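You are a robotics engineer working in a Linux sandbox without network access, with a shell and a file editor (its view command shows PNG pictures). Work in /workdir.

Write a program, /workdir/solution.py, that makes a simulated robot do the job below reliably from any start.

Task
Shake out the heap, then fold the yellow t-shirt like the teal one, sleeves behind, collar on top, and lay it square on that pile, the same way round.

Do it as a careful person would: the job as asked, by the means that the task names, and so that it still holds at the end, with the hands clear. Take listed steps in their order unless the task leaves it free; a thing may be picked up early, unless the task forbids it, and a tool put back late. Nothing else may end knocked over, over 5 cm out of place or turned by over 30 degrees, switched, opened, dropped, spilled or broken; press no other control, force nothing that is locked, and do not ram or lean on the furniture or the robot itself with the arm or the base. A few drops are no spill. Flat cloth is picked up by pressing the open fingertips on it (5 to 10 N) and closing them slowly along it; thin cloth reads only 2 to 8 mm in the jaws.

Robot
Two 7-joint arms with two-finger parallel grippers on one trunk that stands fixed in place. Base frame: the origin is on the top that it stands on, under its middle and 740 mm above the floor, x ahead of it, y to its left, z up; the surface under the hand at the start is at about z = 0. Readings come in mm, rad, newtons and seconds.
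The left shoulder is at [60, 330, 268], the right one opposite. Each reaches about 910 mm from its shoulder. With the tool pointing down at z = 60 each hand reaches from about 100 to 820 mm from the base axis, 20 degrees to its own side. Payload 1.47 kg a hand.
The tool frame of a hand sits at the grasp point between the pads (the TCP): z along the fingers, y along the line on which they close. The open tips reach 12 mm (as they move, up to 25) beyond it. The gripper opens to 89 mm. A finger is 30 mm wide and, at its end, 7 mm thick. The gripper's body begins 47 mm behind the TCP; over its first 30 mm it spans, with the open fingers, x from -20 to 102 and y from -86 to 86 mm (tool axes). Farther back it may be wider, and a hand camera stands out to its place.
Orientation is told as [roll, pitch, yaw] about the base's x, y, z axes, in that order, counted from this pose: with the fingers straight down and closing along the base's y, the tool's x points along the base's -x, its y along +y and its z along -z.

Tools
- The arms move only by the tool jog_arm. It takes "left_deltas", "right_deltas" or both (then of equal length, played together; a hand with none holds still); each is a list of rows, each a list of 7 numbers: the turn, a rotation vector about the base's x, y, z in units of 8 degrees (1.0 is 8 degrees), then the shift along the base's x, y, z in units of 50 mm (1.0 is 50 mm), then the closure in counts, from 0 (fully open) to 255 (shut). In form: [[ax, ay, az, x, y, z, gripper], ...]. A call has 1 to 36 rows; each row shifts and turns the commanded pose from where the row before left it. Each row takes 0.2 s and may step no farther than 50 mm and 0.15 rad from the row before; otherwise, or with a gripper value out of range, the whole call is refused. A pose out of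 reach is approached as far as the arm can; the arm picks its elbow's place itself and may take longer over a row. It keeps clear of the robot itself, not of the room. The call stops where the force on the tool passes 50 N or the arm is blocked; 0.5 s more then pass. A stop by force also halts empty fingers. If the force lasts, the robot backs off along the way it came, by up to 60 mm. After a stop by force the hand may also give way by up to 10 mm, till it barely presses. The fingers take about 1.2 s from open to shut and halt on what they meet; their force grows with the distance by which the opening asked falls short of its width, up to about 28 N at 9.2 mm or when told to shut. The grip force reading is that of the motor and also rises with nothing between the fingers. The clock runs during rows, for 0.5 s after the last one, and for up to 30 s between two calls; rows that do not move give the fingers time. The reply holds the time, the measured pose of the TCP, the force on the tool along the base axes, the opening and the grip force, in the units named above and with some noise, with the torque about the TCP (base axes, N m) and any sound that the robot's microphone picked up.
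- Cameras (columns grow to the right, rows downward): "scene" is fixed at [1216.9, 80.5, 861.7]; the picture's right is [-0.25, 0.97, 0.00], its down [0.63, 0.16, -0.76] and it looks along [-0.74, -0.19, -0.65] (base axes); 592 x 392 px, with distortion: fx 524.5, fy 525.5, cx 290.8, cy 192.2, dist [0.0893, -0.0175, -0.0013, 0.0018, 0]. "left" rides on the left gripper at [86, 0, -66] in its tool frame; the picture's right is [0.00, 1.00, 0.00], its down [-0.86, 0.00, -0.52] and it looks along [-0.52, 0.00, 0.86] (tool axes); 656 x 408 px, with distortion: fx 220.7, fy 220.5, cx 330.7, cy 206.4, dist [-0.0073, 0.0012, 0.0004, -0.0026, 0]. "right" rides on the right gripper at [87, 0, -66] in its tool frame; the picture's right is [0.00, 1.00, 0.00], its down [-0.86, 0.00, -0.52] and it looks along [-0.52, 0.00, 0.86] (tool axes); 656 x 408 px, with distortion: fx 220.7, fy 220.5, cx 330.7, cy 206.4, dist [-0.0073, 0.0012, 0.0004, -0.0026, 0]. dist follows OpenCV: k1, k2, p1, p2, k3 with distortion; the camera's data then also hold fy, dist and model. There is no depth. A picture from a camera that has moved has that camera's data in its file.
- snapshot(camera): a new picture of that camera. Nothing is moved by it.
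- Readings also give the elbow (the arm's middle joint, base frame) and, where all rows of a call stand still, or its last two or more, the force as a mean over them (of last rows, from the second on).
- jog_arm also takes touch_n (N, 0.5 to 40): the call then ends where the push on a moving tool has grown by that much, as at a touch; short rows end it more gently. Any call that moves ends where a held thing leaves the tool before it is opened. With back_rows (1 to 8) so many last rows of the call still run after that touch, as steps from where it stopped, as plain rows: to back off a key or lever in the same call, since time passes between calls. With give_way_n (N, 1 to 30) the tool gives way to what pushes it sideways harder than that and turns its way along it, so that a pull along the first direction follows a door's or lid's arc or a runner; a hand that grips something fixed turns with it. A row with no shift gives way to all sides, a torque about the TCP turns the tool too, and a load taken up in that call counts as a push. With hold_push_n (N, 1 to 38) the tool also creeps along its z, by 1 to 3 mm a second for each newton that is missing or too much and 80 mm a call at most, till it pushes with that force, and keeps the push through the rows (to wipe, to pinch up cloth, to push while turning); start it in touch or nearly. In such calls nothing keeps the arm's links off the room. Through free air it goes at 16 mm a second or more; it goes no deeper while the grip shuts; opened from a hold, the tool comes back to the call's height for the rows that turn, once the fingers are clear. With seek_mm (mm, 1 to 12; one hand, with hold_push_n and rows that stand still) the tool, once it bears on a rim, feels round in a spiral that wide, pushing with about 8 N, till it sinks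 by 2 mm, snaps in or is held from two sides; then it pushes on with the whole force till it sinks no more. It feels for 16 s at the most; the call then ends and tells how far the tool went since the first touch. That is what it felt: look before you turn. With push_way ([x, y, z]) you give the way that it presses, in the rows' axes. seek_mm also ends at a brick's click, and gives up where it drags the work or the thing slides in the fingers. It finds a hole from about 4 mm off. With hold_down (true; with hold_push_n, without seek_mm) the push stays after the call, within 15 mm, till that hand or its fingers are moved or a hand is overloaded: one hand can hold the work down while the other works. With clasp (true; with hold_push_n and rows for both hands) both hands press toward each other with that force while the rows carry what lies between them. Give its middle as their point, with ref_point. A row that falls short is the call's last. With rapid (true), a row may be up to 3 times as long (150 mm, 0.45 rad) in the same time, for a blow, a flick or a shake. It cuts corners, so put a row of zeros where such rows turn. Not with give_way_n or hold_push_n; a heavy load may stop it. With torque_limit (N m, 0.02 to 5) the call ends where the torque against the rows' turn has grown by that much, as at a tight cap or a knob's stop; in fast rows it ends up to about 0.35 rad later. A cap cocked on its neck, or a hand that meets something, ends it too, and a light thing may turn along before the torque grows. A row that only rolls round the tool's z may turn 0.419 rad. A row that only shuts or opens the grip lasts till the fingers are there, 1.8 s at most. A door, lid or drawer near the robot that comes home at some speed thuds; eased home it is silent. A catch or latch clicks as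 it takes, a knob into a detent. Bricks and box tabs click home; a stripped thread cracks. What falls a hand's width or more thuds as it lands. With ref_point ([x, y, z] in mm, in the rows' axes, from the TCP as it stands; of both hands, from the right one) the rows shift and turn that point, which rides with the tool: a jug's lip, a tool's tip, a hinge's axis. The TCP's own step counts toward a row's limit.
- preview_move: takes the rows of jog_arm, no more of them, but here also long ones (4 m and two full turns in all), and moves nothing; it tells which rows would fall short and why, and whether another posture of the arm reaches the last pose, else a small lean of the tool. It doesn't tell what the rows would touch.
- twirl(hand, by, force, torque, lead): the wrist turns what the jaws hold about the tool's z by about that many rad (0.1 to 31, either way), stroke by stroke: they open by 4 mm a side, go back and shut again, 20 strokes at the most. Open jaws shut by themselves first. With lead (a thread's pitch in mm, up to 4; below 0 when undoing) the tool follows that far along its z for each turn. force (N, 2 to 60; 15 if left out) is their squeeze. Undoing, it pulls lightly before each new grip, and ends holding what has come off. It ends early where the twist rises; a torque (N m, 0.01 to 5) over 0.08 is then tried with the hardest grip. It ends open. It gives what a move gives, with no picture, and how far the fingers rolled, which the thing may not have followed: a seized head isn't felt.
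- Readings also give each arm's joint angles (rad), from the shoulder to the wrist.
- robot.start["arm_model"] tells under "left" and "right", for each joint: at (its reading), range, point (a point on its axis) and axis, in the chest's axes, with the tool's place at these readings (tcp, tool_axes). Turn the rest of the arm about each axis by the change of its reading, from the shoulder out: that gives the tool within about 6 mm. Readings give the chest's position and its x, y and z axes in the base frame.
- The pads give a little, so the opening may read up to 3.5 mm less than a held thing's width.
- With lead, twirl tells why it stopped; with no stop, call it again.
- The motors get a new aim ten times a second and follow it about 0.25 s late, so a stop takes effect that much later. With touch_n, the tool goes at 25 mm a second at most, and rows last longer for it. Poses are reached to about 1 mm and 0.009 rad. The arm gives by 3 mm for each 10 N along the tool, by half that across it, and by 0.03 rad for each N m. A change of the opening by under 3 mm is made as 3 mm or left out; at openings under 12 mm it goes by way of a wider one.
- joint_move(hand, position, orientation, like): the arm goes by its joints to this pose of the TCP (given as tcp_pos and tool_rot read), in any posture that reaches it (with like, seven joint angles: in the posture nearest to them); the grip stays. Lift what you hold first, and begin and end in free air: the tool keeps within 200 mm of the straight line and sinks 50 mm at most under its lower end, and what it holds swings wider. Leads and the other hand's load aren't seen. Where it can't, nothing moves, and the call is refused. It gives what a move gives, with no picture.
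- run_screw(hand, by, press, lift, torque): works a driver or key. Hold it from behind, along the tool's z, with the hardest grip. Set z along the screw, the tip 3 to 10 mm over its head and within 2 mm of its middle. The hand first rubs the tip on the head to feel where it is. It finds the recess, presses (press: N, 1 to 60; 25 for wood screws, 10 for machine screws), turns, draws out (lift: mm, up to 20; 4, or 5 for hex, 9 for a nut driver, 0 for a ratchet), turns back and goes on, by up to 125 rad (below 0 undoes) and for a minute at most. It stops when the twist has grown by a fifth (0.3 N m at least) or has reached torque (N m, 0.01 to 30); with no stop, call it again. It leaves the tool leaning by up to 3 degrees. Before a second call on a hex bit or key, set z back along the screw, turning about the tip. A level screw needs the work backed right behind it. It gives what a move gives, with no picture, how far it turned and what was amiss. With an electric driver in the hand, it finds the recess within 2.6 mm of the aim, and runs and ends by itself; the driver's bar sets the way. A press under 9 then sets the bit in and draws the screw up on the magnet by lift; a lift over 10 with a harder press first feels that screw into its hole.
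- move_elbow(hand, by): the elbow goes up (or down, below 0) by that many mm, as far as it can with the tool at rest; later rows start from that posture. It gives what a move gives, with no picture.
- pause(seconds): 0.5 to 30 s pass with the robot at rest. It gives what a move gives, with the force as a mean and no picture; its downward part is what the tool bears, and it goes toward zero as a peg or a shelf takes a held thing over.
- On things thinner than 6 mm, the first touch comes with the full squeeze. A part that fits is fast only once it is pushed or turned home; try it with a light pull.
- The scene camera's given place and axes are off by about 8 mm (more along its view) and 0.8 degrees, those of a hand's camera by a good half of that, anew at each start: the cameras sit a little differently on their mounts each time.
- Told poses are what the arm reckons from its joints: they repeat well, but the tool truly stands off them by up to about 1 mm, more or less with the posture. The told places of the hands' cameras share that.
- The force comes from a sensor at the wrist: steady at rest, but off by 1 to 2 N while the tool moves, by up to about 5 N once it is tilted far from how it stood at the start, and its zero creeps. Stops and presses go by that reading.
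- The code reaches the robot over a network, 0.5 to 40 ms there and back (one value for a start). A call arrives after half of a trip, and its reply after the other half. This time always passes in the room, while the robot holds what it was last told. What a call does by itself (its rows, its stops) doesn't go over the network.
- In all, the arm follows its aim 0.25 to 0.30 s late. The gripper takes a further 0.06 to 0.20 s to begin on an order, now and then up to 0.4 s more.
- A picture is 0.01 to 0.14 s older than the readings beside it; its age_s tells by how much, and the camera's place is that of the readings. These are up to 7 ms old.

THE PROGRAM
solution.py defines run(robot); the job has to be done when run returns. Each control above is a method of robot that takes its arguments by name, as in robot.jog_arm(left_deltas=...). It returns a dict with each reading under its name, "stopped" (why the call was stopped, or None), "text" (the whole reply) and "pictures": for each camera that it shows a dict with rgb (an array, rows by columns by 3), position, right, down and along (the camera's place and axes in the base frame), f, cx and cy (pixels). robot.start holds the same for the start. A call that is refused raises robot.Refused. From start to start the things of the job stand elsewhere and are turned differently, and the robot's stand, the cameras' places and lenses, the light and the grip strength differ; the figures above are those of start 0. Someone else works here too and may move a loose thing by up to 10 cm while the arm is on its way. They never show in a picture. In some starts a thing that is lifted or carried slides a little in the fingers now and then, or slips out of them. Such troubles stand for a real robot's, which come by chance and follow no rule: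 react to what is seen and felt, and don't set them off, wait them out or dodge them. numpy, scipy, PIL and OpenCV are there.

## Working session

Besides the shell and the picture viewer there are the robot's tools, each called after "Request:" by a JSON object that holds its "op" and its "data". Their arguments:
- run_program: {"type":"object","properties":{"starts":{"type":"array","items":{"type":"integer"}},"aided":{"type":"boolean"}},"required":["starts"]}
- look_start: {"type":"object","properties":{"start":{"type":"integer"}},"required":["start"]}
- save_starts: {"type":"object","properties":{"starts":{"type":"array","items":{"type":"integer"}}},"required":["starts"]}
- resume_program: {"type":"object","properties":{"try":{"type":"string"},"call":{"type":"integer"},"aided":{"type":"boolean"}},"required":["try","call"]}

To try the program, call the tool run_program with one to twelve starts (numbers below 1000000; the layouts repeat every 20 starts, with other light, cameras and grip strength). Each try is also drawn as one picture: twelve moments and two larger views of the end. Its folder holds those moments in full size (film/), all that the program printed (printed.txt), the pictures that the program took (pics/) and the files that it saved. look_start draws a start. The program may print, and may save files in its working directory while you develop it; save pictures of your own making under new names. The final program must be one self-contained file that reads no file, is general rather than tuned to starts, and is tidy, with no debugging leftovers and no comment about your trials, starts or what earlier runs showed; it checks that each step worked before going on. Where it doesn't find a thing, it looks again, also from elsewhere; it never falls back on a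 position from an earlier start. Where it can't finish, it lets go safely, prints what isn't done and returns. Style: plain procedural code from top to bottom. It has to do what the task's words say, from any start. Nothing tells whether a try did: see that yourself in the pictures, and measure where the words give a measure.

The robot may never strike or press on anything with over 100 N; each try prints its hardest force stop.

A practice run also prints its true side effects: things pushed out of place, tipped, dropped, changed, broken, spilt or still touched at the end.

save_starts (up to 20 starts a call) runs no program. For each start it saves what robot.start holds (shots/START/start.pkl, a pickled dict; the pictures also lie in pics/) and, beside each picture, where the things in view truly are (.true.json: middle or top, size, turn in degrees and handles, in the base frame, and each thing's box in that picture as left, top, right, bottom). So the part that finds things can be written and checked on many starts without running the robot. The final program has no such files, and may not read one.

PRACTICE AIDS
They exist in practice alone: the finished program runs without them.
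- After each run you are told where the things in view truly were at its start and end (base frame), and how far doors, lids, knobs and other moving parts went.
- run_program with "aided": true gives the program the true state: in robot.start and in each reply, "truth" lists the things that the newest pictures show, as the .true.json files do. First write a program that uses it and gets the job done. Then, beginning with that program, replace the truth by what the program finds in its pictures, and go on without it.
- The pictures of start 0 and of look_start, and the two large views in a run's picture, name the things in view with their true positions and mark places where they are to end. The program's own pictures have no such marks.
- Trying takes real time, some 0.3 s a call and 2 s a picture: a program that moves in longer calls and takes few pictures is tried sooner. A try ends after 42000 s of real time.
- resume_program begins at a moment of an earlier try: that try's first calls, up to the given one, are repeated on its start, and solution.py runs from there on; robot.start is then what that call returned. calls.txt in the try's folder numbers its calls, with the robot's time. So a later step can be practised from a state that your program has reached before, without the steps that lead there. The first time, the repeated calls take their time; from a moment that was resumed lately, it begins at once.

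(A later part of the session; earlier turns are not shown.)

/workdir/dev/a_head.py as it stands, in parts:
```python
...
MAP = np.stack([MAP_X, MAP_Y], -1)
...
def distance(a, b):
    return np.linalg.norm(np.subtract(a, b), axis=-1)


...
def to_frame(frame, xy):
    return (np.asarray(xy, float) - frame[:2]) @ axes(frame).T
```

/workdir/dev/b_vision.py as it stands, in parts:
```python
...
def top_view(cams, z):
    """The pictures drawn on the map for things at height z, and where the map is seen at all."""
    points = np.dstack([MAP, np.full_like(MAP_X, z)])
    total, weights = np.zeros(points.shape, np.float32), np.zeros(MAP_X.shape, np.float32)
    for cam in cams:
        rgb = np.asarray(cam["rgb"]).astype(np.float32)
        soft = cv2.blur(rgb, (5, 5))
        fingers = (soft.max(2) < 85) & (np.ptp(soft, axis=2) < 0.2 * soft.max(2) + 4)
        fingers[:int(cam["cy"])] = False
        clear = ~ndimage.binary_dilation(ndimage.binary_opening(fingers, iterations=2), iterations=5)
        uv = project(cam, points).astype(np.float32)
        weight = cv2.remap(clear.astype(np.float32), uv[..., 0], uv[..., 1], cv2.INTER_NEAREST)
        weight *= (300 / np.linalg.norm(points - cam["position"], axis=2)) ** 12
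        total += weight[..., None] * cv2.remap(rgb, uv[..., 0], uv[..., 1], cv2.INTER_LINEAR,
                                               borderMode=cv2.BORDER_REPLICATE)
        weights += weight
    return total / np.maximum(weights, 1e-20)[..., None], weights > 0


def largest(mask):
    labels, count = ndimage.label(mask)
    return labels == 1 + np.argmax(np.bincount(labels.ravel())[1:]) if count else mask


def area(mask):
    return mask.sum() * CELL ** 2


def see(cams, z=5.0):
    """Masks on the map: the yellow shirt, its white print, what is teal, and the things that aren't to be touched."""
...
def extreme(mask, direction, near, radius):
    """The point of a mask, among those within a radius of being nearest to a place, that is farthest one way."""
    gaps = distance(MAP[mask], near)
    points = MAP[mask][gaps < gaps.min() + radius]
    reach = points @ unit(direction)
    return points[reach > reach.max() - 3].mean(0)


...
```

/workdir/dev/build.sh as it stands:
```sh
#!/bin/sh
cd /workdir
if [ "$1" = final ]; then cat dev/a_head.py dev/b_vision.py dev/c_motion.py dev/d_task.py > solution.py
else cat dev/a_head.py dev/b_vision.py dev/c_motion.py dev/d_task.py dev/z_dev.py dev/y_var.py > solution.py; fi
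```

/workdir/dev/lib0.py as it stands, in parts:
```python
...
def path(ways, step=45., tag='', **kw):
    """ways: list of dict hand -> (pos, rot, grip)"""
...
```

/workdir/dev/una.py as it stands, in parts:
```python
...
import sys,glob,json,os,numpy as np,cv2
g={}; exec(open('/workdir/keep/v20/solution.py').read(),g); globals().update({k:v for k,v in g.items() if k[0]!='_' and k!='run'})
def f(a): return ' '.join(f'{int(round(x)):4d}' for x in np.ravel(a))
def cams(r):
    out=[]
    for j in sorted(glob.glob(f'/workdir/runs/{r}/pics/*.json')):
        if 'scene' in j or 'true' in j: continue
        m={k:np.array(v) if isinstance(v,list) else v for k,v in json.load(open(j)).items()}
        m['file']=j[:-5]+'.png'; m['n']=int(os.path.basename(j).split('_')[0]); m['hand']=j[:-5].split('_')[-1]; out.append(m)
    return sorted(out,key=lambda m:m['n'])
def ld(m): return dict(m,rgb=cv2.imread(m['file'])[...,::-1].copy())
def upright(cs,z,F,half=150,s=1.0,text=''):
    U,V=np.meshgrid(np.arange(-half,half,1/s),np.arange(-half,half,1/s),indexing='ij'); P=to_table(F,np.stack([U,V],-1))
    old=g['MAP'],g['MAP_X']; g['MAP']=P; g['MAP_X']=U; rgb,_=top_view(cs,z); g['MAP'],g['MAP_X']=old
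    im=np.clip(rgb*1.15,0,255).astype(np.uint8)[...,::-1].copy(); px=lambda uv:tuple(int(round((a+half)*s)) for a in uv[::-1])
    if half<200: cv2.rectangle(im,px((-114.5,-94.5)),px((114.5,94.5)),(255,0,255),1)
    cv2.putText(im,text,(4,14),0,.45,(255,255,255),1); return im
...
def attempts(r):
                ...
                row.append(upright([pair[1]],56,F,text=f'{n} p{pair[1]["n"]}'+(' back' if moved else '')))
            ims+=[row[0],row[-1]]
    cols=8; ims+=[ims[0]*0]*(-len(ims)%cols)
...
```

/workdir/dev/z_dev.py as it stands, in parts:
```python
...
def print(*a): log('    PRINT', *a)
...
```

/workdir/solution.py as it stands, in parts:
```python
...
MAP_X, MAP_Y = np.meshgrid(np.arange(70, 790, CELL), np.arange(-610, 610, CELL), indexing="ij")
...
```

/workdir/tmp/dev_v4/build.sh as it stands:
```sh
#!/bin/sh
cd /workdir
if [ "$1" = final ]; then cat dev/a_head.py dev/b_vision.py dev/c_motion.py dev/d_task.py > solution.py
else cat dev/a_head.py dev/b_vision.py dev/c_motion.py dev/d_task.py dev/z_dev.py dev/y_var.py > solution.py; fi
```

Request:
{"op": "run_program", "data": {"starts": [80,83,85,86,87,89,92,93,94,96,98,99]}}

```text
start 80: the program ran to its end; ended at 380 s after 195 calls; force stops 0; side effects: none; picture: runs/029_start80/film.png
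truly, at the start (base frame, mm): small yellow t-shirt middle [550.0, 3.0, 35.0], its own corners (two of the hem, then the upper outer ends) [[557.0, 47.0, 1.0], [577.0, -3.0, 2.0], [559.0, -113.0, 1.0], [492.0, 43.0, 1.0]], the middle of its top edge [549.0, -27.0, 56.0], 18% lying open; folded small teal t-shirt middle [440.0, -355.0, 31.0], turned 68.0 degrees; folded small red t-shirt middle [431.0, -360.0, 10.0], turned 65.0 degrees
truly, at the end (base frame, mm): small yellow t-shirt middle [444.0, -358.0, 54.0], its own corners (two of the hem, then the upper outer ends) [[319.0, -367.0, 60.0], [354.0, -284.0, 49.0], [385.0, -372.0, 50.0], [412.0, -323.0, 58.0]], the middle of its top edge [354.0, -317.0, 49.0], 27% lying open

start 83: the program ran to its end; ended at 409 s after 225 calls; force stops 0; side effects: none; picture: runs/029_start83/film.png
truly, at the start (base frame, mm): small yellow t-shirt middle [553.0, -1.0, 32.0], its own corners (two of the hem, then the upper outer ends) [[474.0, -5.0, 1.0], [546.0, 4.0, 1.0], [602.0, -99.0, 1.0], [498.0, 76.0, 1.0]], the middle of its top edge [637.0, -23.0, 5.0], 21% lying open; folded small teal t-shirt middle [636.0, -430.0, 31.0], turned 79.0 degrees; folded small red t-shirt middle [626.0, -428.0, 10.0], turned 77.0 degrees
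truly, at the end (base frame, mm): small yellow t-shirt middle [649.0, -414.0, 57.0], its own corners (two of the hem, then the upper outer ends) [[558.0, -429.0, 55.0], [556.0, -370.0, 53.0], [599.0, -452.0, 57.0], [624.0, -368.0, 71.0]], the middle of its top edge [554.0, -388.0, 47.0], 25% lying open

start 85: the program ran to its end; ended at 417 s after 233 calls; force stops 0; side effects: none; picture: runs/029_start85/film.png
truly, at the start (base frame, mm): small yellow t-shirt middle [550.0, 3.0, 35.0], its own corners (two of the hem, then the upper outer ends) [[557.0, 47.0, 1.0], [577.0, -3.0, 2.0], [559.0, -113.0, 1.0], [492.0, 43.0, 1.0]], the middle of its top edge [549.0, -27.0, 56.0], 18% lying open; folded small teal t-shirt middle [467.0, -437.0, 31.0], turned 79.0 degrees; folded small red t-shirt middle [457.0, -435.0, 10.0], turned 77.0 degrees; blue shorts middle [578.0, 359.0, 9.0], its own corners (two of the hem, then the upper outer ends) [[516.0, 541.0, 5.0], [501.0, 521.0, 13.0], [423.0, 408.0, 2.0], [424.0, 418.0, 14.0]], the middle of its top edge [420.0, 228.0, 17.0], 33% lying open
truly, at the end (base frame, mm): small yellow t-shirt middle [479.0, -428.0, 54.0], its own corners (two of the hem, then the upper outer ends) [[372.0, -452.0, 50.0], [376.0, -363.0, 52.0], [420.0, -459.0, 56.0], [439.0, -372.0, 59.0]], the middle of its top edge [378.0, -413.0, 56.0], 26% lying open

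start 86: the program ran to its end; ended at 468 s after 248 calls; force stops 0; side effects: none; picture: runs/029_start86/film.png
truly, at the start (base frame, mm): small yellow t-shirt middle [547.0, -19.0, 32.0], its own corners (two of the hem, then the upper outer ends) [[626.0, -15.0, 1.0], [554.0, -24.0, 1.0], [498.0, 79.0, 1.0], [602.0, -96.0, 1.0]], the middle of its top edge [463.0, 3.0, 5.0], 21% lying open; folded small teal t-shirt middle [540.0, -458.0, 31.0], turned 85.0 degrees; folded small red t-shirt middle [530.0, -456.0, 10.0], turned 82.0 degrees; blue shorts middle [578.0, 359.0, 9.0], its own corners (two of the hem, then the upper outer ends) [[516.0, 541.0, 5.0], [501.0, 521.0, 13.0], [423.0, 408.0, 2.0], [424.0, 418.0, 14.0]], the middle of its top edge [420.0, 228.0, 17.0], 33% lying open
truly, at the end (base frame, mm): small yellow t-shirt middle [558.0, -451.0, 55.0], its own corners (two of the hem, then the upper outer ends) [[449.0, -493.0, 49.0], [459.0, -404.0, 46.0], [513.0, -444.0, 55.0], [507.0, -427.0, 71.0]], the middle of its top edge [463.0, -432.0, 43.0], 26% lying open

start 87: the program ran to its end; ended at 382 s after 214 calls; force stops 0; side effects: none; picture: runs/029_start87/film.png
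truly, at the start (base frame, mm): small yellow t-shirt middle [547.0, -19.0, 32.0], its own corners (two of the hem, then the upper outer ends) [[626.0, -15.0, 1.0], [554.0, -24.0, 1.0], [498.0, 79.0, 1.0], [602.0, -96.0, 1.0]], the middle of its top edge [463.0, 3.0, 5.0], 21% lying open; folded small teal t-shirt middle [612.0, -438.0, 31.0], turned 97.0 degrees; folded small red t-shirt middle [600.0, -447.0, 10.0], turned 94.0 degrees; blue shorts middle [578.0, 359.0, 9.0], its own corners (two of the hem, then the upper outer ends) [[516.0, 541.0, 5.0], [501.0, 521.0, 13.0], [423.0, 408.0, 2.0], [424.0, 418.0, 14.0]], the middle of its top edge [420.0, 228.0, 17.0], 33% lying open
truly, at the end (base frame, mm): small yellow t-shirt middle [621.0, -426.0, 55.0], its own corners (two of the hem, then the upper outer ends) [[520.0, -499.0, 51.0], [503.0, -380.0, 50.0], [571.0, -427.0, 53.0], [581.0, -385.0, 61.0]], the middle of its top edge [518.0, -446.0, 46.0], 26% lying open

start 89: the program ran to its end; ended at 501 s after 273 calls; force stops 0; side effects: none; picture: runs/029_start89/film.png
truly, at the start (base frame, mm): small yellow t-shirt middle [550.0, 3.0, 35.0], its own corners (two of the hem, then the upper outer ends) [[557.0, 47.0, 1.0], [577.0, -3.0, 2.0], [559.0, -113.0, 1.0], [492.0, 43.0, 1.0]], the middle of its top edge [549.0, -27.0, 56.0], 18% lying open; folded small teal t-shirt middle [514.0, -408.0, 31.0], turned 63.0 degrees; folded small red t-shirt middle [505.0, -412.0, 10.0], turned 61.0 degrees
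truly, at the end (base frame, mm): small yellow t-shirt middle [529.0, -403.0, 57.0], its own corners (two of the hem, then the upper outer ends) [[433.0, -401.0, 60.0], [446.0, -334.0, 50.0], [464.0, -431.0, 59.0], [507.0, -349.0, 62.0]], the middle of its top edge [442.0, -352.0, 51.0], 25% lying open

start 92: the program ran to its end; ended at 1127 s after 580 calls; force stops 0; side effects: none; picture: runs/029_start92/film.png
truly, at the start (base frame, mm): small yellow t-shirt middle [550.0, -23.0, 35.0], its own corners (two of the hem, then the upper outer ends) [[543.0, -67.0, 1.0], [523.0, -17.0, 2.0], [541.0, 93.0, 1.0], [608.0, -63.0, 1.0]], the middle of its top edge [551.0, 7.0, 56.0], 18% lying open; folded small teal t-shirt middle [523.0, -356.0, 31.0], turned 86.0 degrees; folded small red t-shirt middle [513.0, -355.0, 10.0], turned 84.0 degrees
truly, at the end (base frame, mm): small yellow t-shirt middle [532.0, -349.0, 55.0], its own corners (two of the hem, then the upper outer ends) [[430.0, -377.0, 56.0], [450.0, -305.0, 61.0], [471.0, -396.0, 55.0], [494.0, -297.0, 56.0]], the middle of its top edge [429.0, -327.0, 57.0], 26% lying open
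Not done: the yellow shirt does not lie neatly folded and square on the pile.

start 93: the program ran to its end; ended at 419 s after 230 calls; force stops 0; side effects: none; picture: runs/029_start93/film.png
truly, at the start (base frame, mm): small yellow t-shirt middle [547.0, -19.0, 32.0], its own corners (two of the hem, then the upper outer ends) [[626.0, -15.0, 1.0], [554.0, -24.0, 1.0], [498.0, 79.0, 1.0], [602.0, -96.0, 1.0]], the middle of its top edge [463.0, 3.0, 5.0], 21% lying open; folded small teal t-shirt middle [446.0, -455.0, 31.0], turned 79.0 degrees; folded small red t-shirt middle [436.0, -453.0, 10.0], turned 76.0 degrees
truly, at the end (base frame, mm): small yellow t-shirt middle [465.0, -444.0, 56.0], its own corners (two of the hem, then the upper outer ends) [[360.0, -477.0, 47.0], [369.0, -406.0, 47.0], [425.0, -438.0, 52.0], [442.0, -380.0, 60.0]], the middle of its top edge [362.0, -428.0, 43.0], 25% lying open

start 94: the program ran to its end; ended at 523 s after 270 calls; force stops 0; side effects: none; picture: runs/029_start94/film.png
truly, at the start (base frame, mm): small yellow t-shirt middle [550.0, -23.0, 35.0], its own corners (two of the hem, then the upper outer ends) [[543.0, -67.0, 1.0], [523.0, -17.0, 2.0], [541.0, 92.0, 1.0], [608.0, -63.0, 1.0]], the middle of its top edge [551.0, 7.0, 56.0], 18% lying open; folded small teal t-shirt middle [462.0, -425.0, 31.0], turned 118.0 degrees; folded small red t-shirt middle [456.0, -430.0, 10.0], turned 115.0 degrees
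truly, at the end (base frame, mm): small yellow t-shirt middle [465.0, -422.0, 57.0], its own corners (two of the hem, then the upper outer ends) [[408.0, -539.0, 55.0], [372.0, -440.0, 55.0], [431.0, -466.0, 52.0], [408.0, -409.0, 70.0]], the middle of its top edge [369.0, -472.0, 43.0], 28% lying open

start 96: the program ran to its end; ended at 337 s after 186 calls; force stops 0; side effects: none; picture: runs/029_start96/film.png
truly, at the start (base frame, mm): small yellow t-shirt middle [550.0, -23.0, 35.0], its own corners (two of the hem, then the upper outer ends) [[543.0, -67.0, 1.0], [523.0, -17.0, 2.0], [541.0, 92.0, 1.0], [608.0, -63.0, 1.0]], the middle of its top edge [551.0, 7.0, 56.0], 18% lying open; folded small teal t-shirt middle [564.0, -454.0, 31.0], turned 80.0 degrees; folded small red t-shirt middle [554.0, -451.0, 10.0], turned 77.0 degrees; blue shorts middle [578.0, 359.0, 9.0], its own corners (two of the hem, then the upper outer ends) [[516.0, 541.0, 5.0], [501.0, 521.0, 13.0], [423.0, 408.0, 2.0], [424.0, 418.0, 14.0]], the middle of its top edge [420.0, 228.0, 17.0], 33% lying open
truly, at the end (base frame, mm): small yellow t-shirt middle [585.0, -442.0, 56.0], its own corners (two of the hem, then the upper outer ends) [[471.0, -478.0, 57.0], [483.0, -407.0, 49.0], [539.0, -488.0, 54.0], [568.0, -400.0, 60.0]], the middle of its top edge [483.0, -423.0, 53.0], 25% lying open

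start 98: the program ran to its end; ended at 360 s after 204 calls; force stops 0; side effects: none; picture: runs/029_start98/film.png
truly, at the start (base frame, mm): small yellow t-shirt middle [550.0, -23.0, 35.0], its own corners (two of the hem, then the upper outer ends) [[543.0, -67.0, 1.0], [523.0, -17.0, 2.0], [541.0, 93.0, 1.0], [608.0, -63.0, 1.0]], the middle of its top edge [551.0, 7.0, 56.0], 18% lying open; folded small teal t-shirt middle [478.0, -417.0, 31.0], turned 82.0 degrees; folded small red t-shirt middle [468.0, -413.0, 10.0], turned 80.0 degrees; blue shorts middle [578.0, 359.0, 9.0], its own corners (two of the hem, then the upper outer ends) [[516.0, 541.0, 5.0], [501.0, 522.0, 13.0], [423.0, 408.0, 2.0], [424.0, 418.0, 14.0]], the middle of its top edge [420.0, 228.0, 17.0], 33% lying open
truly, at the end (base frame, mm): small yellow t-shirt middle [492.0, -405.0, 55.0], its own corners (two of the hem, then the upper outer ends) [[379.0, -449.0, 59.0], [403.0, -359.0, 66.0], [436.0, -442.0, 56.0], [466.0, -347.0, 61.0]], the middle of its top edge [388.0, -392.0, 57.0], 26% lying open

start 99: the program ran to its end; ended at 586 s after 298 calls; force stops 0; side effects: none; picture: runs/029_start99/film.png
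truly, at the start (base frame, mm): small yellow t-shirt middle [547.0, -19.0, 32.0], its own corners (two of the hem, then the upper outer ends) [[626.0, -15.0, 1.0], [554.0, -24.0, 1.0], [498.0, 79.0, 1.0], [602.0, -96.0, 1.0]], the middle of its top edge [463.0, 3.0, 5.0], 21% lying open; folded small teal t-shirt middle [613.0, -378.0, 31.0], turned 78.0 degrees; folded small red t-shirt middle [603.0, -377.0, 10.0], turned 75.0 degrees
truly, at the end (base frame, mm): small yellow t-shirt middle [619.0, -373.0, 55.0], its own corners (two of the hem, then the upper outer ends) [[510.0, -388.0, 49.0], [520.0, -316.0, 57.0], [550.0, -406.0, 53.0], [572.0, -328.0, 64.0]], the middle of its top edge [524.0, -352.0, 48.0], 25% lying open
```

```bash
cd /workdir; python - <<'E'
s=open('/workdir/dev/una.py').read()
s=s.replace("ims+=row[:4]+[row[0]*0]*(4-len(row))","ims+=[row[0],row[-1]]")
open('/workdir/dev/una.py','w').write(s)
E
python dev/una.py 029 | sed 's/  */ /g' | cut -c1-110; cat runs/029_start*/printed.txt
```

```text
029_start80 pile 441 -357 159 209 173 first 441 -357 159
 edges 112 103 115 100 size 228 203 widths 178 183 193 200 202 untidy 0.77 
 edges 111 95 114 97 size 225 193 widths 180 183 190 189 190 untidy 0.52 
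029_start83 pile 521 -322 169 208 173 first 638 -430 170
 edges 112 101 105 87 size 216 188 widths 163 169 179 186 187 untidy 0.66 
 edges 111 96 105 87 size 216 183 widths 164 168 177 180 181 untidy 0.42 
 edges 107 92 107 92 size 214 183 widths 165 168 177 180 181 untidy 0.45 back at 647 -415 170
029_start85 pile 484 -355 170 210 175 first 470 -437 170
 edges 111 109 112 97 size 223 205 widths 157 170 185 201 205 untidy 1.08 
 edges 111 98 112 95 size 223 193 widths 158 170 183 189 193 untidy 0.51 
 edges 113 97 113 97 size 225 194 widths 158 170 183 190 192 untidy 0.55 back at 476 -427 172
029_start86 pile 558 -304 175 208 173 first 543 -458 175
 edges 114 104 101 102 size 215 207 widths 176 180 192 204 206 untidy 0.97 
 edges 114 97 104 95 size 218 192 widths 177 180 186 189 189 untidy 0.48 
 edges 109 97 109 97 size 218 193 widths 177 180 184 190 191 untidy 0.57 back at 556 -451 178
029_start87 pile 596 -296 188 207 173 first 615 -437 187
 edges 105 107 115 95 size 220 201 widths 163 173 185 195 196 untidy 1.02 
 edges 104 96 115 94 size 219 189 widths 165 175 183 182 182 untidy 0.43 
 edges 110 95 110 95 size 220 189 widths 167 175 184 185 182 untidy 0.43 back at 615 -428 193
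029_start89 pile 492 -313 154 208 173 first 516 -410 154
 edges 114 106 105 84 size 219 190 widths 162 165 176 185 187 untidy 0.97 
 edges 113 95 104 84 size 217 179 widths 163 164 175 177 175 untidy 0.42 
 edges 109 90 109 90 size 217 181 widths 164 163 175 177 176 untidy 0.39 back at 528 -402 155
029_start92 pile 526 -356 177 211 176 first 527 -356 177
 edges 149 148 149 148 size 299 295 widths 0 0 0 0 25 untidy inf back at 401 96 45
029_start92 pile 526 -356 177 211 176 first 527 -356 177
 edges 150 139 150 139 size 300 277 widths 0 0 0 0 0 untidy inf back at 409 92 -34
029_start92 pile 527 -356 177 212 176 first 527 -356 177
 edges 151 150 151 150 size 302 300 widths 0 0 0 0 37 untidy inf back at 399 96 44
029_start93 pile 465 -368 169 205 170 first 448 -455 169
 edges 114 98 103 87 size 217 184 widths 164 167 173 183 175 untidy 0.50 
 edges 114 92 103 87 size 218 179 widths 164 167 172 176 169 untidy 0.42 
 edges 109 90 109 90 size 217 179 widths 165 167 173 177 172 untidy 0.39 back at 460 -445 171
029_start94 pile 466 -423 208 210 175 first 466 -423 208
 edges 111 98 121 99 size 232 197 widths 182 186 189 196 195 untidy 0.49 
 edges 111 97 120 97 size 231 195 widths 182 186 188 193 191 untidy 0.41 
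029_start96 pile 600 -249 172 210 176 first 567 -456 171
 edges 115 111 112 86 size 227 196 widths 173 175 183 191 191 untidy 1.21 
 edges 114 98 114 86 size 228 184 widths 173 174 179 177 173 untidy 0.38 
 edges 113 92 113 92 size 227 184 widths 172 175 179 177 173 untidy 0.35 back at 579 -444 177
029_start98 pile 487 -363 174 213 178 first 482 -417 174
 edges 117 104 115 91 size 233 195 widths 169 177 183 191 193 untidy 0.70 
 edges 116 98 115 91 size 232 189 widths 171 177 182 186 186 untidy 0.44 
 edges 116 94 116 94 size 232 189 widths 170 176 182 185 186 untidy 0.42 back at 488 -403 178
029_start99 pile 516 -326 169 204 170 first 614 -379 169
 edges 108 93 108 104 size 217 196 widths 150 163 178 191 193 untidy 0.91 
 edges 108 92 109 92 size 217 183 widths 152 163 174 180 177 untidy 0.54 
 edges 109 92 109 92 size 217 185 widths 152 163 176 181 180 untidy 0.50 back at 617 -370 171
Not done: the yellow shirt does not lie neatly folded and square on the pile.
```

View /workdir/tmp/m0.png

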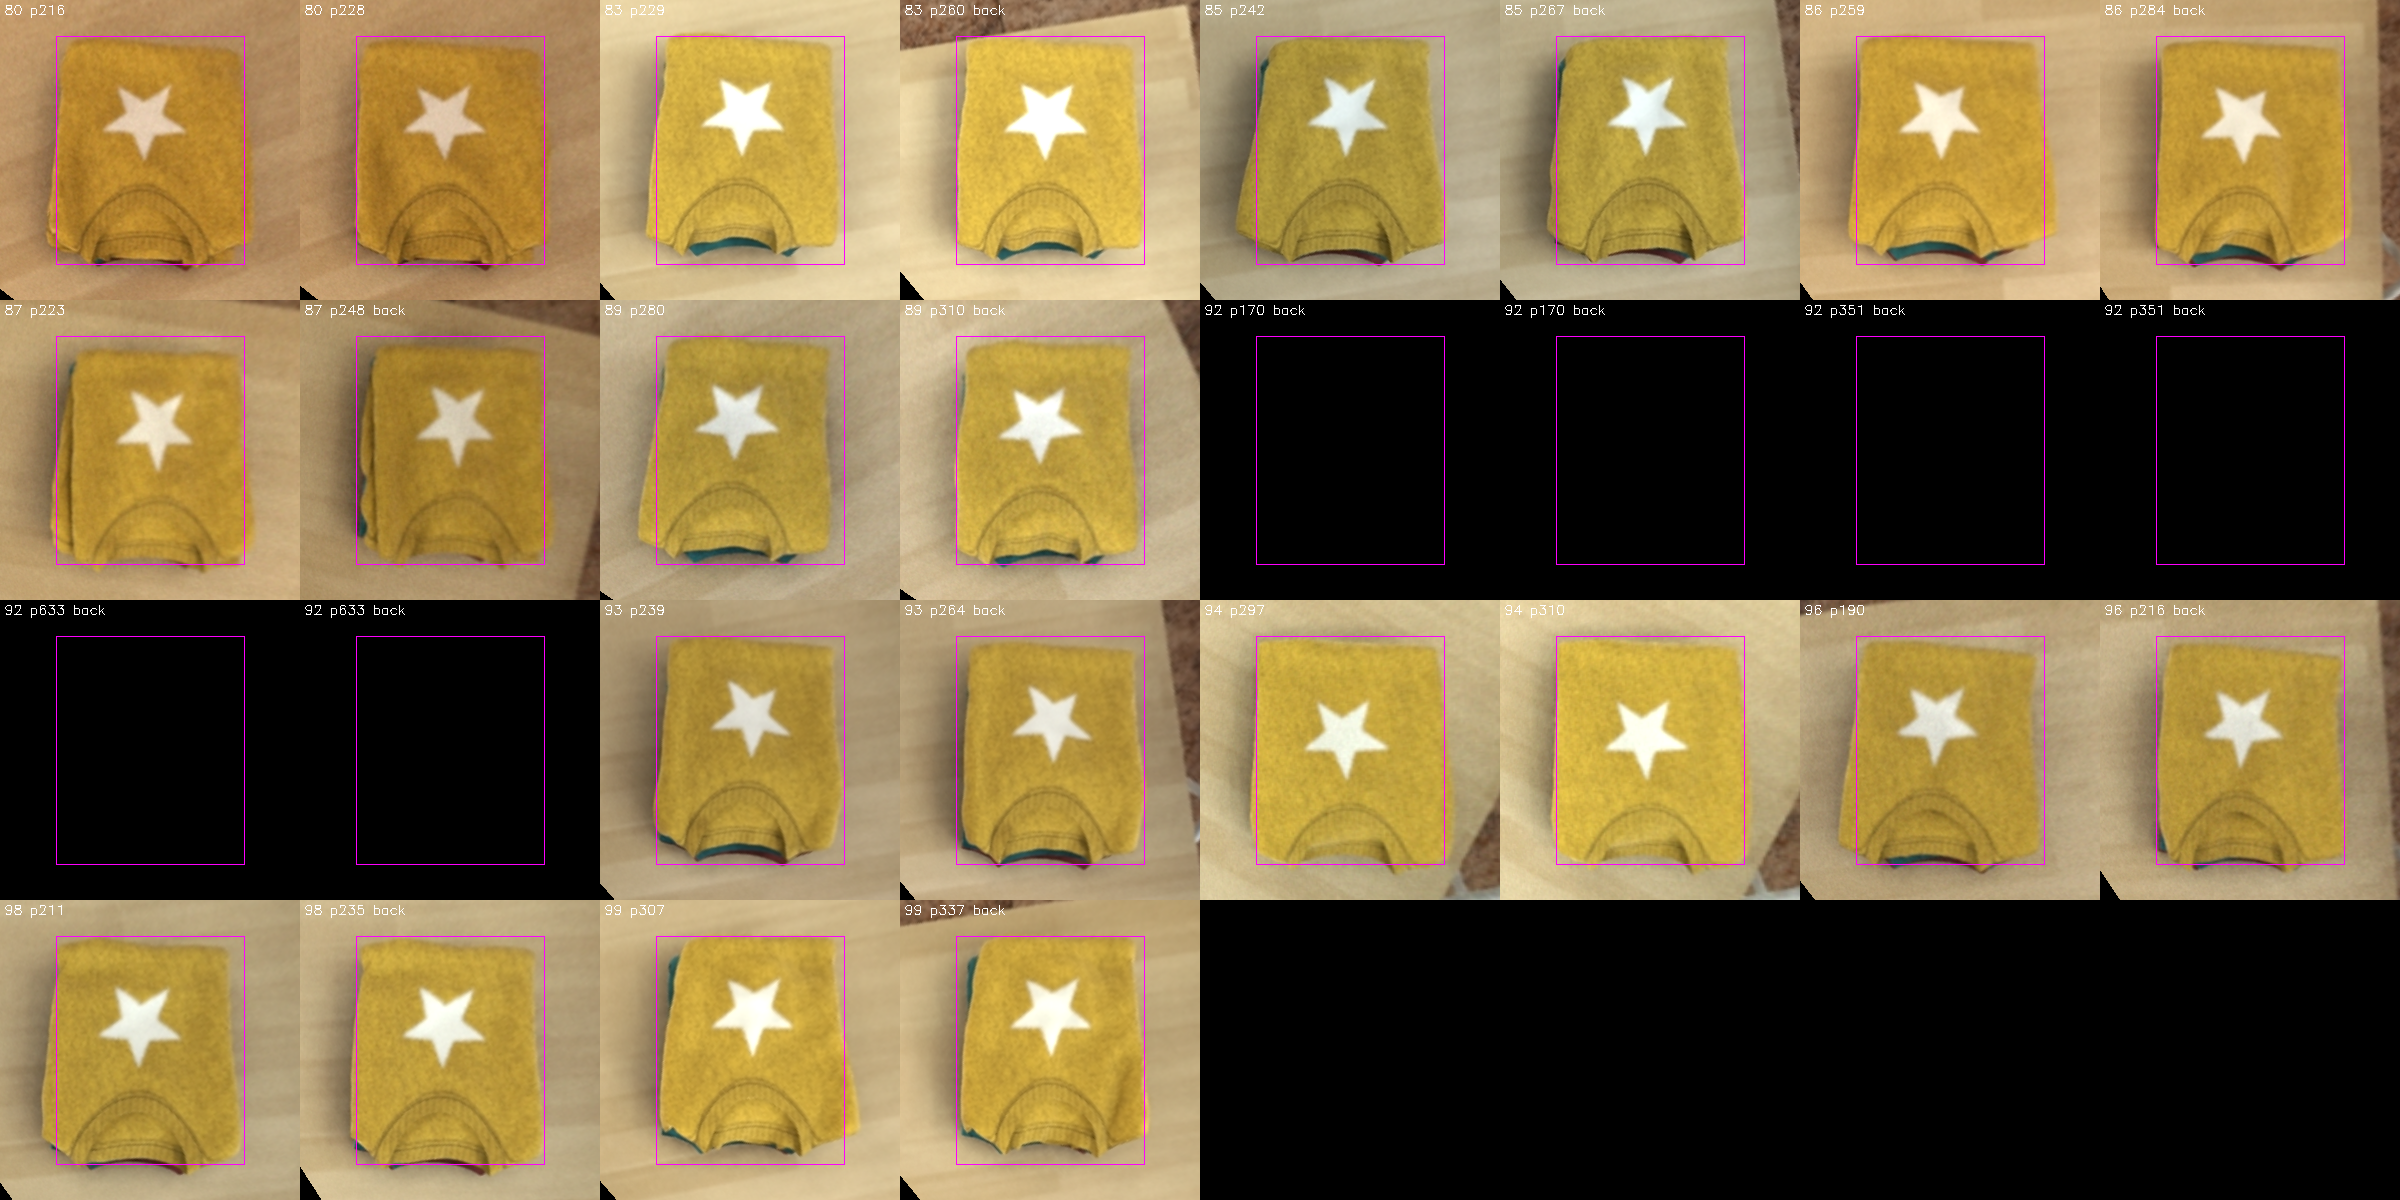

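```bash
cd /workdir; python - <<'E'
import sys; sys.path.insert(0,'/workdir/dev')
from una import *
C,first,A=attempts('029_start92')
rows=[]
for a in A:
    pair=a['looks'][0]
    rows.append(np.hstack([cv2.resize(c['rgb'][...,::-1],(482,300)) for c in pair]+[upright([c],56,a['pile']['frame']) for c in pair]))
    for c in pair:
        rgb,seen=top_view([c],56); r,gg,b=np.moveaxis(cv2.GaussianBlur(rgb,(0,0),.6)+1,2,0)
        uv=to_frame(a['pile']['frame'],MAP); on=(abs(uv[...,0]+70)<20)&(abs(uv[...,1])<60); off=seen&(abs(uv[...,1])>130)&(abs(uv[...,1])<170)&(abs(uv[...,0])<100)
        print('shirt',np.median(rgb[on],0),'g/r',np.percentile((gg/r)[on],[5,50,95]).round(3),'b/g',np.median((b/gg)[on]).round(2),'wood',np.median(rgb[off],0), np.median((gg/r)[off]).round(2), np.median((b/gg)[off]).round(2))
cv2.imwrite('/workdir/tmp/m1.png',np.vstack(rows))
E
```

```text
shirt [140.       111.98828   39.316406] g/r [0.789 0.802 0.942] b/g 0.36 wood [141.27979 121.94531  87.93848] 0.87 0.73
shirt [151.82617 122.05859  44.8125 ] g/r [0.795 0.806 0.94 ] b/g 0.37 wood [145.       125.58789   90.493164] 0.87 0.72
shirt [165.09766 132.17578  48.80469] g/r [0.784 0.801 0.946] b/g 0.37 wood [169.3125  146.78125 106.625  ] 0.87 0.73
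shirt [153.73438  122.875     45.845703] g/r [0.789 0.802 0.948] b/g 0.37 wood [149.75635 129.9375   93.9458 ] 0.87 0.72
shirt [144.31445 115.50391  41.09668] g/r [0.788 0.801 0.943] b/g 0.36 wood [146.60742 126.69922  91.33789] 0.87 0.73
shirt [155.08984  124.5293    46.328125] g/r [0.793 0.804 0.96 ] b/g 0.38 wood [149.65625 129.83594  93.67969] 0.87 0.72
```

View /workdir/tmp/m1.png

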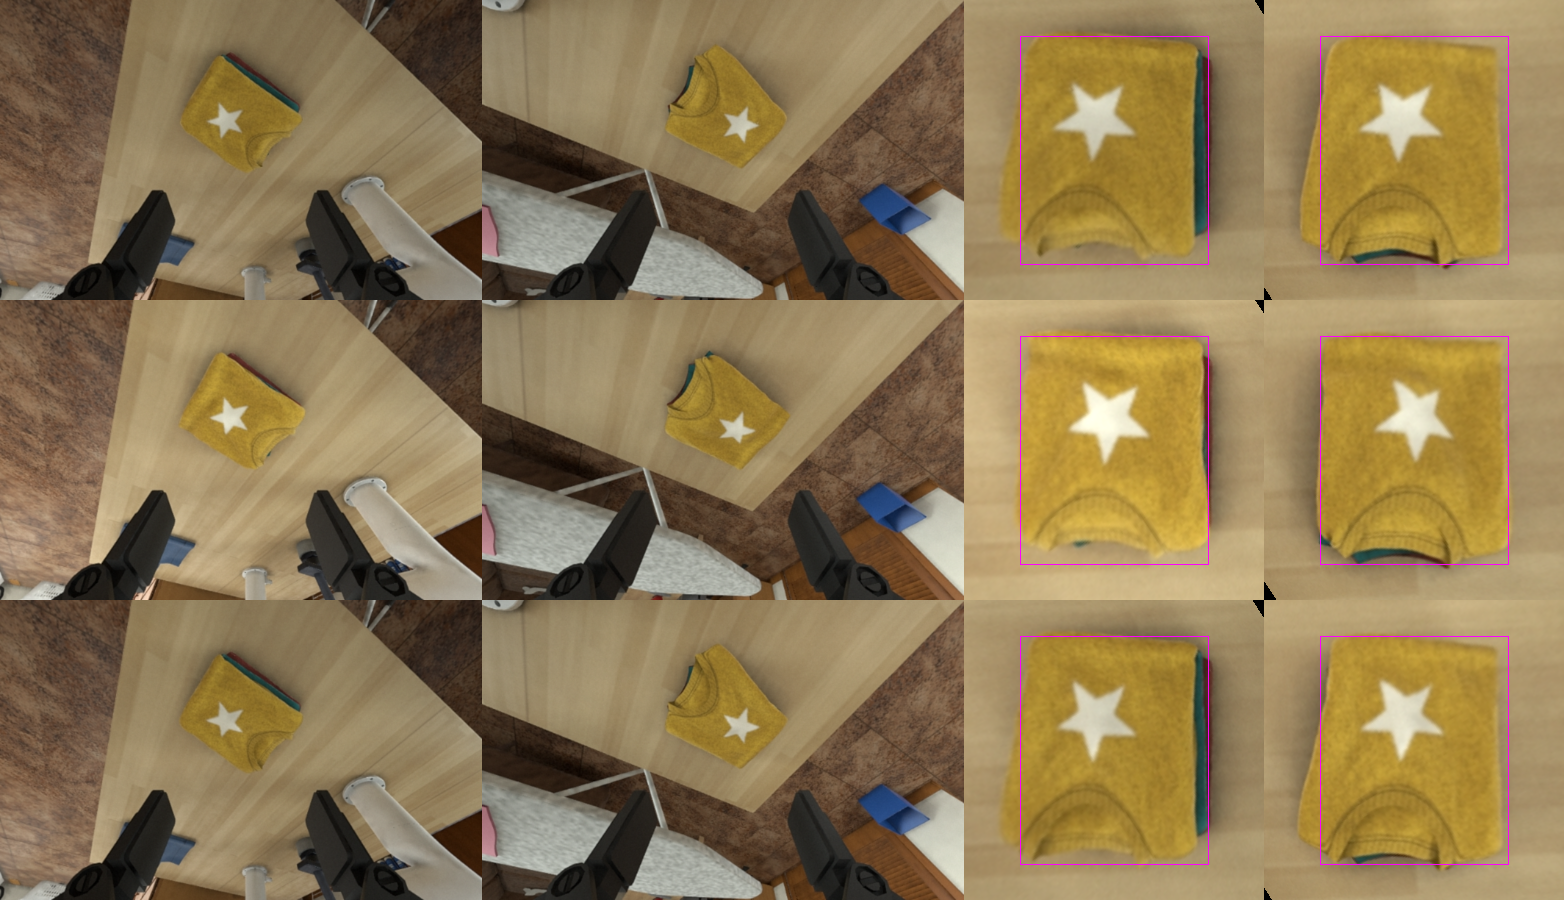

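```bash
cd /workdir; python - <<'E'
import sys; sys.path.insert(0,'/workdir/dev')
from una import *
C,first,A=attempts('029_start92')
ims=[]
for c in A[0]['looks'][0]:
    rgb,seen=top_view([c],56); v=see([c],56); im=np.clip(rgb,0,255).astype(np.uint8)[...,::-1].copy()
    for m,col in ((v['pieces'],(255,0,0)),(v['mask'],(0,0,255))): im[m&~ndimage.binary_erosion(m)]=col
    ims.append(im[::-1,::-1]); P=MAP[v['mask']]; print(area(v['mask']),P.mean(0),c['position'], np.degrees(np.arctan2(c['position'][2]-56,distance(P,c['position'][:2]))).max())
cv2.imwrite('/workdir/tmp/m1.png',np.hstack(ims))
E
```

```text
40444.0 [276.57422609 554.02571457] [ 590.4 -466.5  391.4] 18.961479683515545
39484.0 [ 525.44585148 -347.65900111] [ 464.6 -246.3  390.6] 89.88513112418029
```

View /workdir/tmp/m1.png

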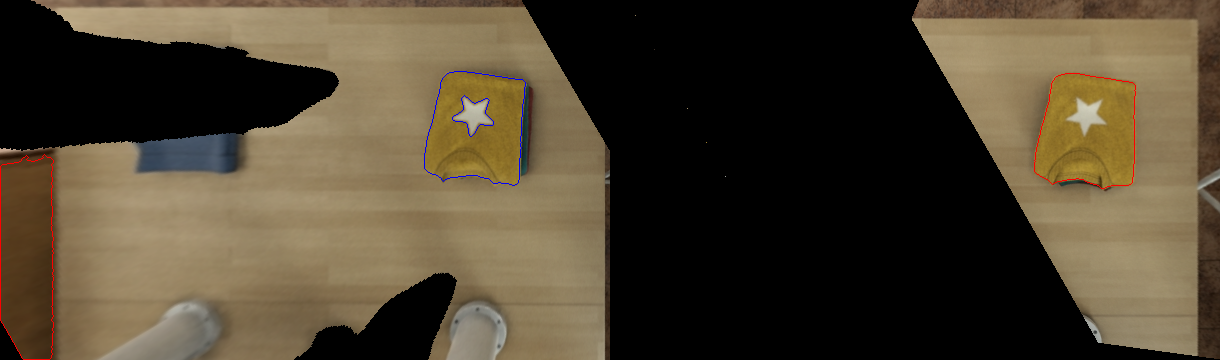

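```bash
cd /workdir; python - <<'E'
def sub(f,a,b):
    s=open(f).read(); assert s.count(a)==1,(f,a,s.count(a)); open(f,'w').write(s.replace(a,b))
sub('dev/b_vision.py','''        weight *= (300 / np.linalg.norm(points - cam["position"], axis=2)) ** 12
''','''        gap = distance(points, cam["position"])
        weight *= (gap < 2.3 * (cam["position"][2] - z)) * (300 / gap) ** 12
''')
sub('dev/b_vision.py','''    """The pictures drawn on the map for things at height z, and where the map is seen at all."""
''','''    """The pictures drawn on the map for things at height z, and where the map is seen at all.

    Flat rays are left out, as they pass over the table's edge and meet the room.
    """
''')
E
sh dev/build.sh final; cat > tmp/reg.py <<'E'
import sys; sys.path.insert(0,'/workdir/dev')
from una import *
import una
new={}; exec(open('/workdir/solution.py').read(),new); old=una.g
for r in sys.argv[1:]:
    C=cams(r); n=0; worst=0; least=1
    for i,c in enumerate(C):
        z=c['position'][2]; nxt=C[i+1] if i+1<len(C) else None
        if abs(z-516)<10:
            if c['hand']!='left' or not nxt or abs(nxt['position'][2]-516)>10 or i%3: continue
            cs,h,win=[ld(c),ld(nxt)],5,np.ones(MAP_X.shape,bool)
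        elif abs(z-390)<8: cs,h,win=[ld(c)],56,np.ones(MAP_X.shape,bool)
        elif z<215:
            # the point under the fingertips
            tz=-.517*c['down']+.856*c['along']; tx=-.856*c['down']-.517*c['along']
            tip=c['position']-86*tx+90*tz; cs,h,win=[ld(c)],5,distance(MAP,tip[:2])<80
        else: continue
        a,b=old['see'](cs,h),new['see'](cs,h); n+=1; key='pieces' if z<215 else 'mask'
        if z<215: least=min(least,(b['seen']&win).sum()/max((a['seen']&win).sum(),1))
        d=area((a[key]^b[key])&win); dt=area(largest(a['teal'])^largest(b['teal'])) if z>300 else 0
        if d>500 or dt>500: print('  ',r,c['n'],round(z),'diff',d,dt,'old',area(a[key]),'new',area(b[key]), MAP[a[key]].mean(0).round() if a[key].any() else '')
        else: worst=max(worst,d)
    print(r,n,'views; worst other diff',worst,'least seen share',round(least,2))
E
timeout 560 python tmp/reg.py 029_start92 029_start80 029_start83 029_start94 029_start96
```

```text
   029_start92 168 391 diff 78580.0 0.0 old 40444.0 new 38136.0 [277. 554.]
   029_start92 349 389 diff 75440.0 0.0 old 37172.0 new 38268.0 [285. 552.]
   029_start92 631 389 diff 81344.0 0.0 old 42444.0 new 38900.0 [271. 553.]
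029_start92 93 views; worst other diff 372.0 least seen share 1
029_start80 33 views; worst other diff 128.0 least seen share 1
   029_start83 147 391 diff 5372.0 0.0 old 100404.0 new 95032.0 [452. -64.]
029_start83 35 views; worst other diff 412.0 least seen share 1
029_start94 42 views; worst other diff 320.0 least seen share 1
   029_start96 113 389 diff 7332.0 0.0 old 97564.0 new 90232.0 [436. -69.]
029_start96 29 views; worst other diff 320.0 least seen share 1
```

```bash
cd /workdir; python - <<'E'
f='dev/b_vision.py'; s=open(f).read()
a='"""The point of a mask, among those within a radius of being nearest to a place, that is farthest one way."""'
assert a in s
open(f,'w').write(s.replace(a,'"""The point that lies farthest in a direction, in the part of a mask that is nearest to a place."""'))
E
sh dev/build.sh; python dev/mock.py 12 2>&1 | grep -E "REACH|CLOSE|TROUBLE|rror|stack|check"; sh dev/build.sh final; mkdir -p keep/v21; cp dev/[a-d]_*.py solution.py keep/v21/; sed -i 's#keep/v20/#keep/v21/#' dev/una.py; awk 'length>120{print FILENAME": "FNR}' solution.py; grep -nE "VAR|open\(|truth|pickle" solution.py; diff keep/v20/solution.py solution.py
```

```text
stack 16.1 s
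check 42.3 s
109c109,112
<     """The pictures drawn on the map for things at height z, and where the map is seen at all."""
---
>     """The pictures drawn on the map for things at height z, and where the map is seen at all.
> 
>     Flat rays are left out, as they pass over the table's edge and meet the room.
>     """
120c123,124
<         weight *= (300 / np.linalg.norm(points - cam["position"], axis=2)) ** 12
---
>         gap = distance(points, cam["position"])
>         weight *= (gap < 2.3 * (cam["position"][2] - z)) * (300 / gap) ** 12
242c246
<     """The point of a mask, among those within a radius of being nearest to a place, that is farthest one way."""
---
>     """The point that lies farthest in a direction, in the part of a mask that is nearest to a place."""
```

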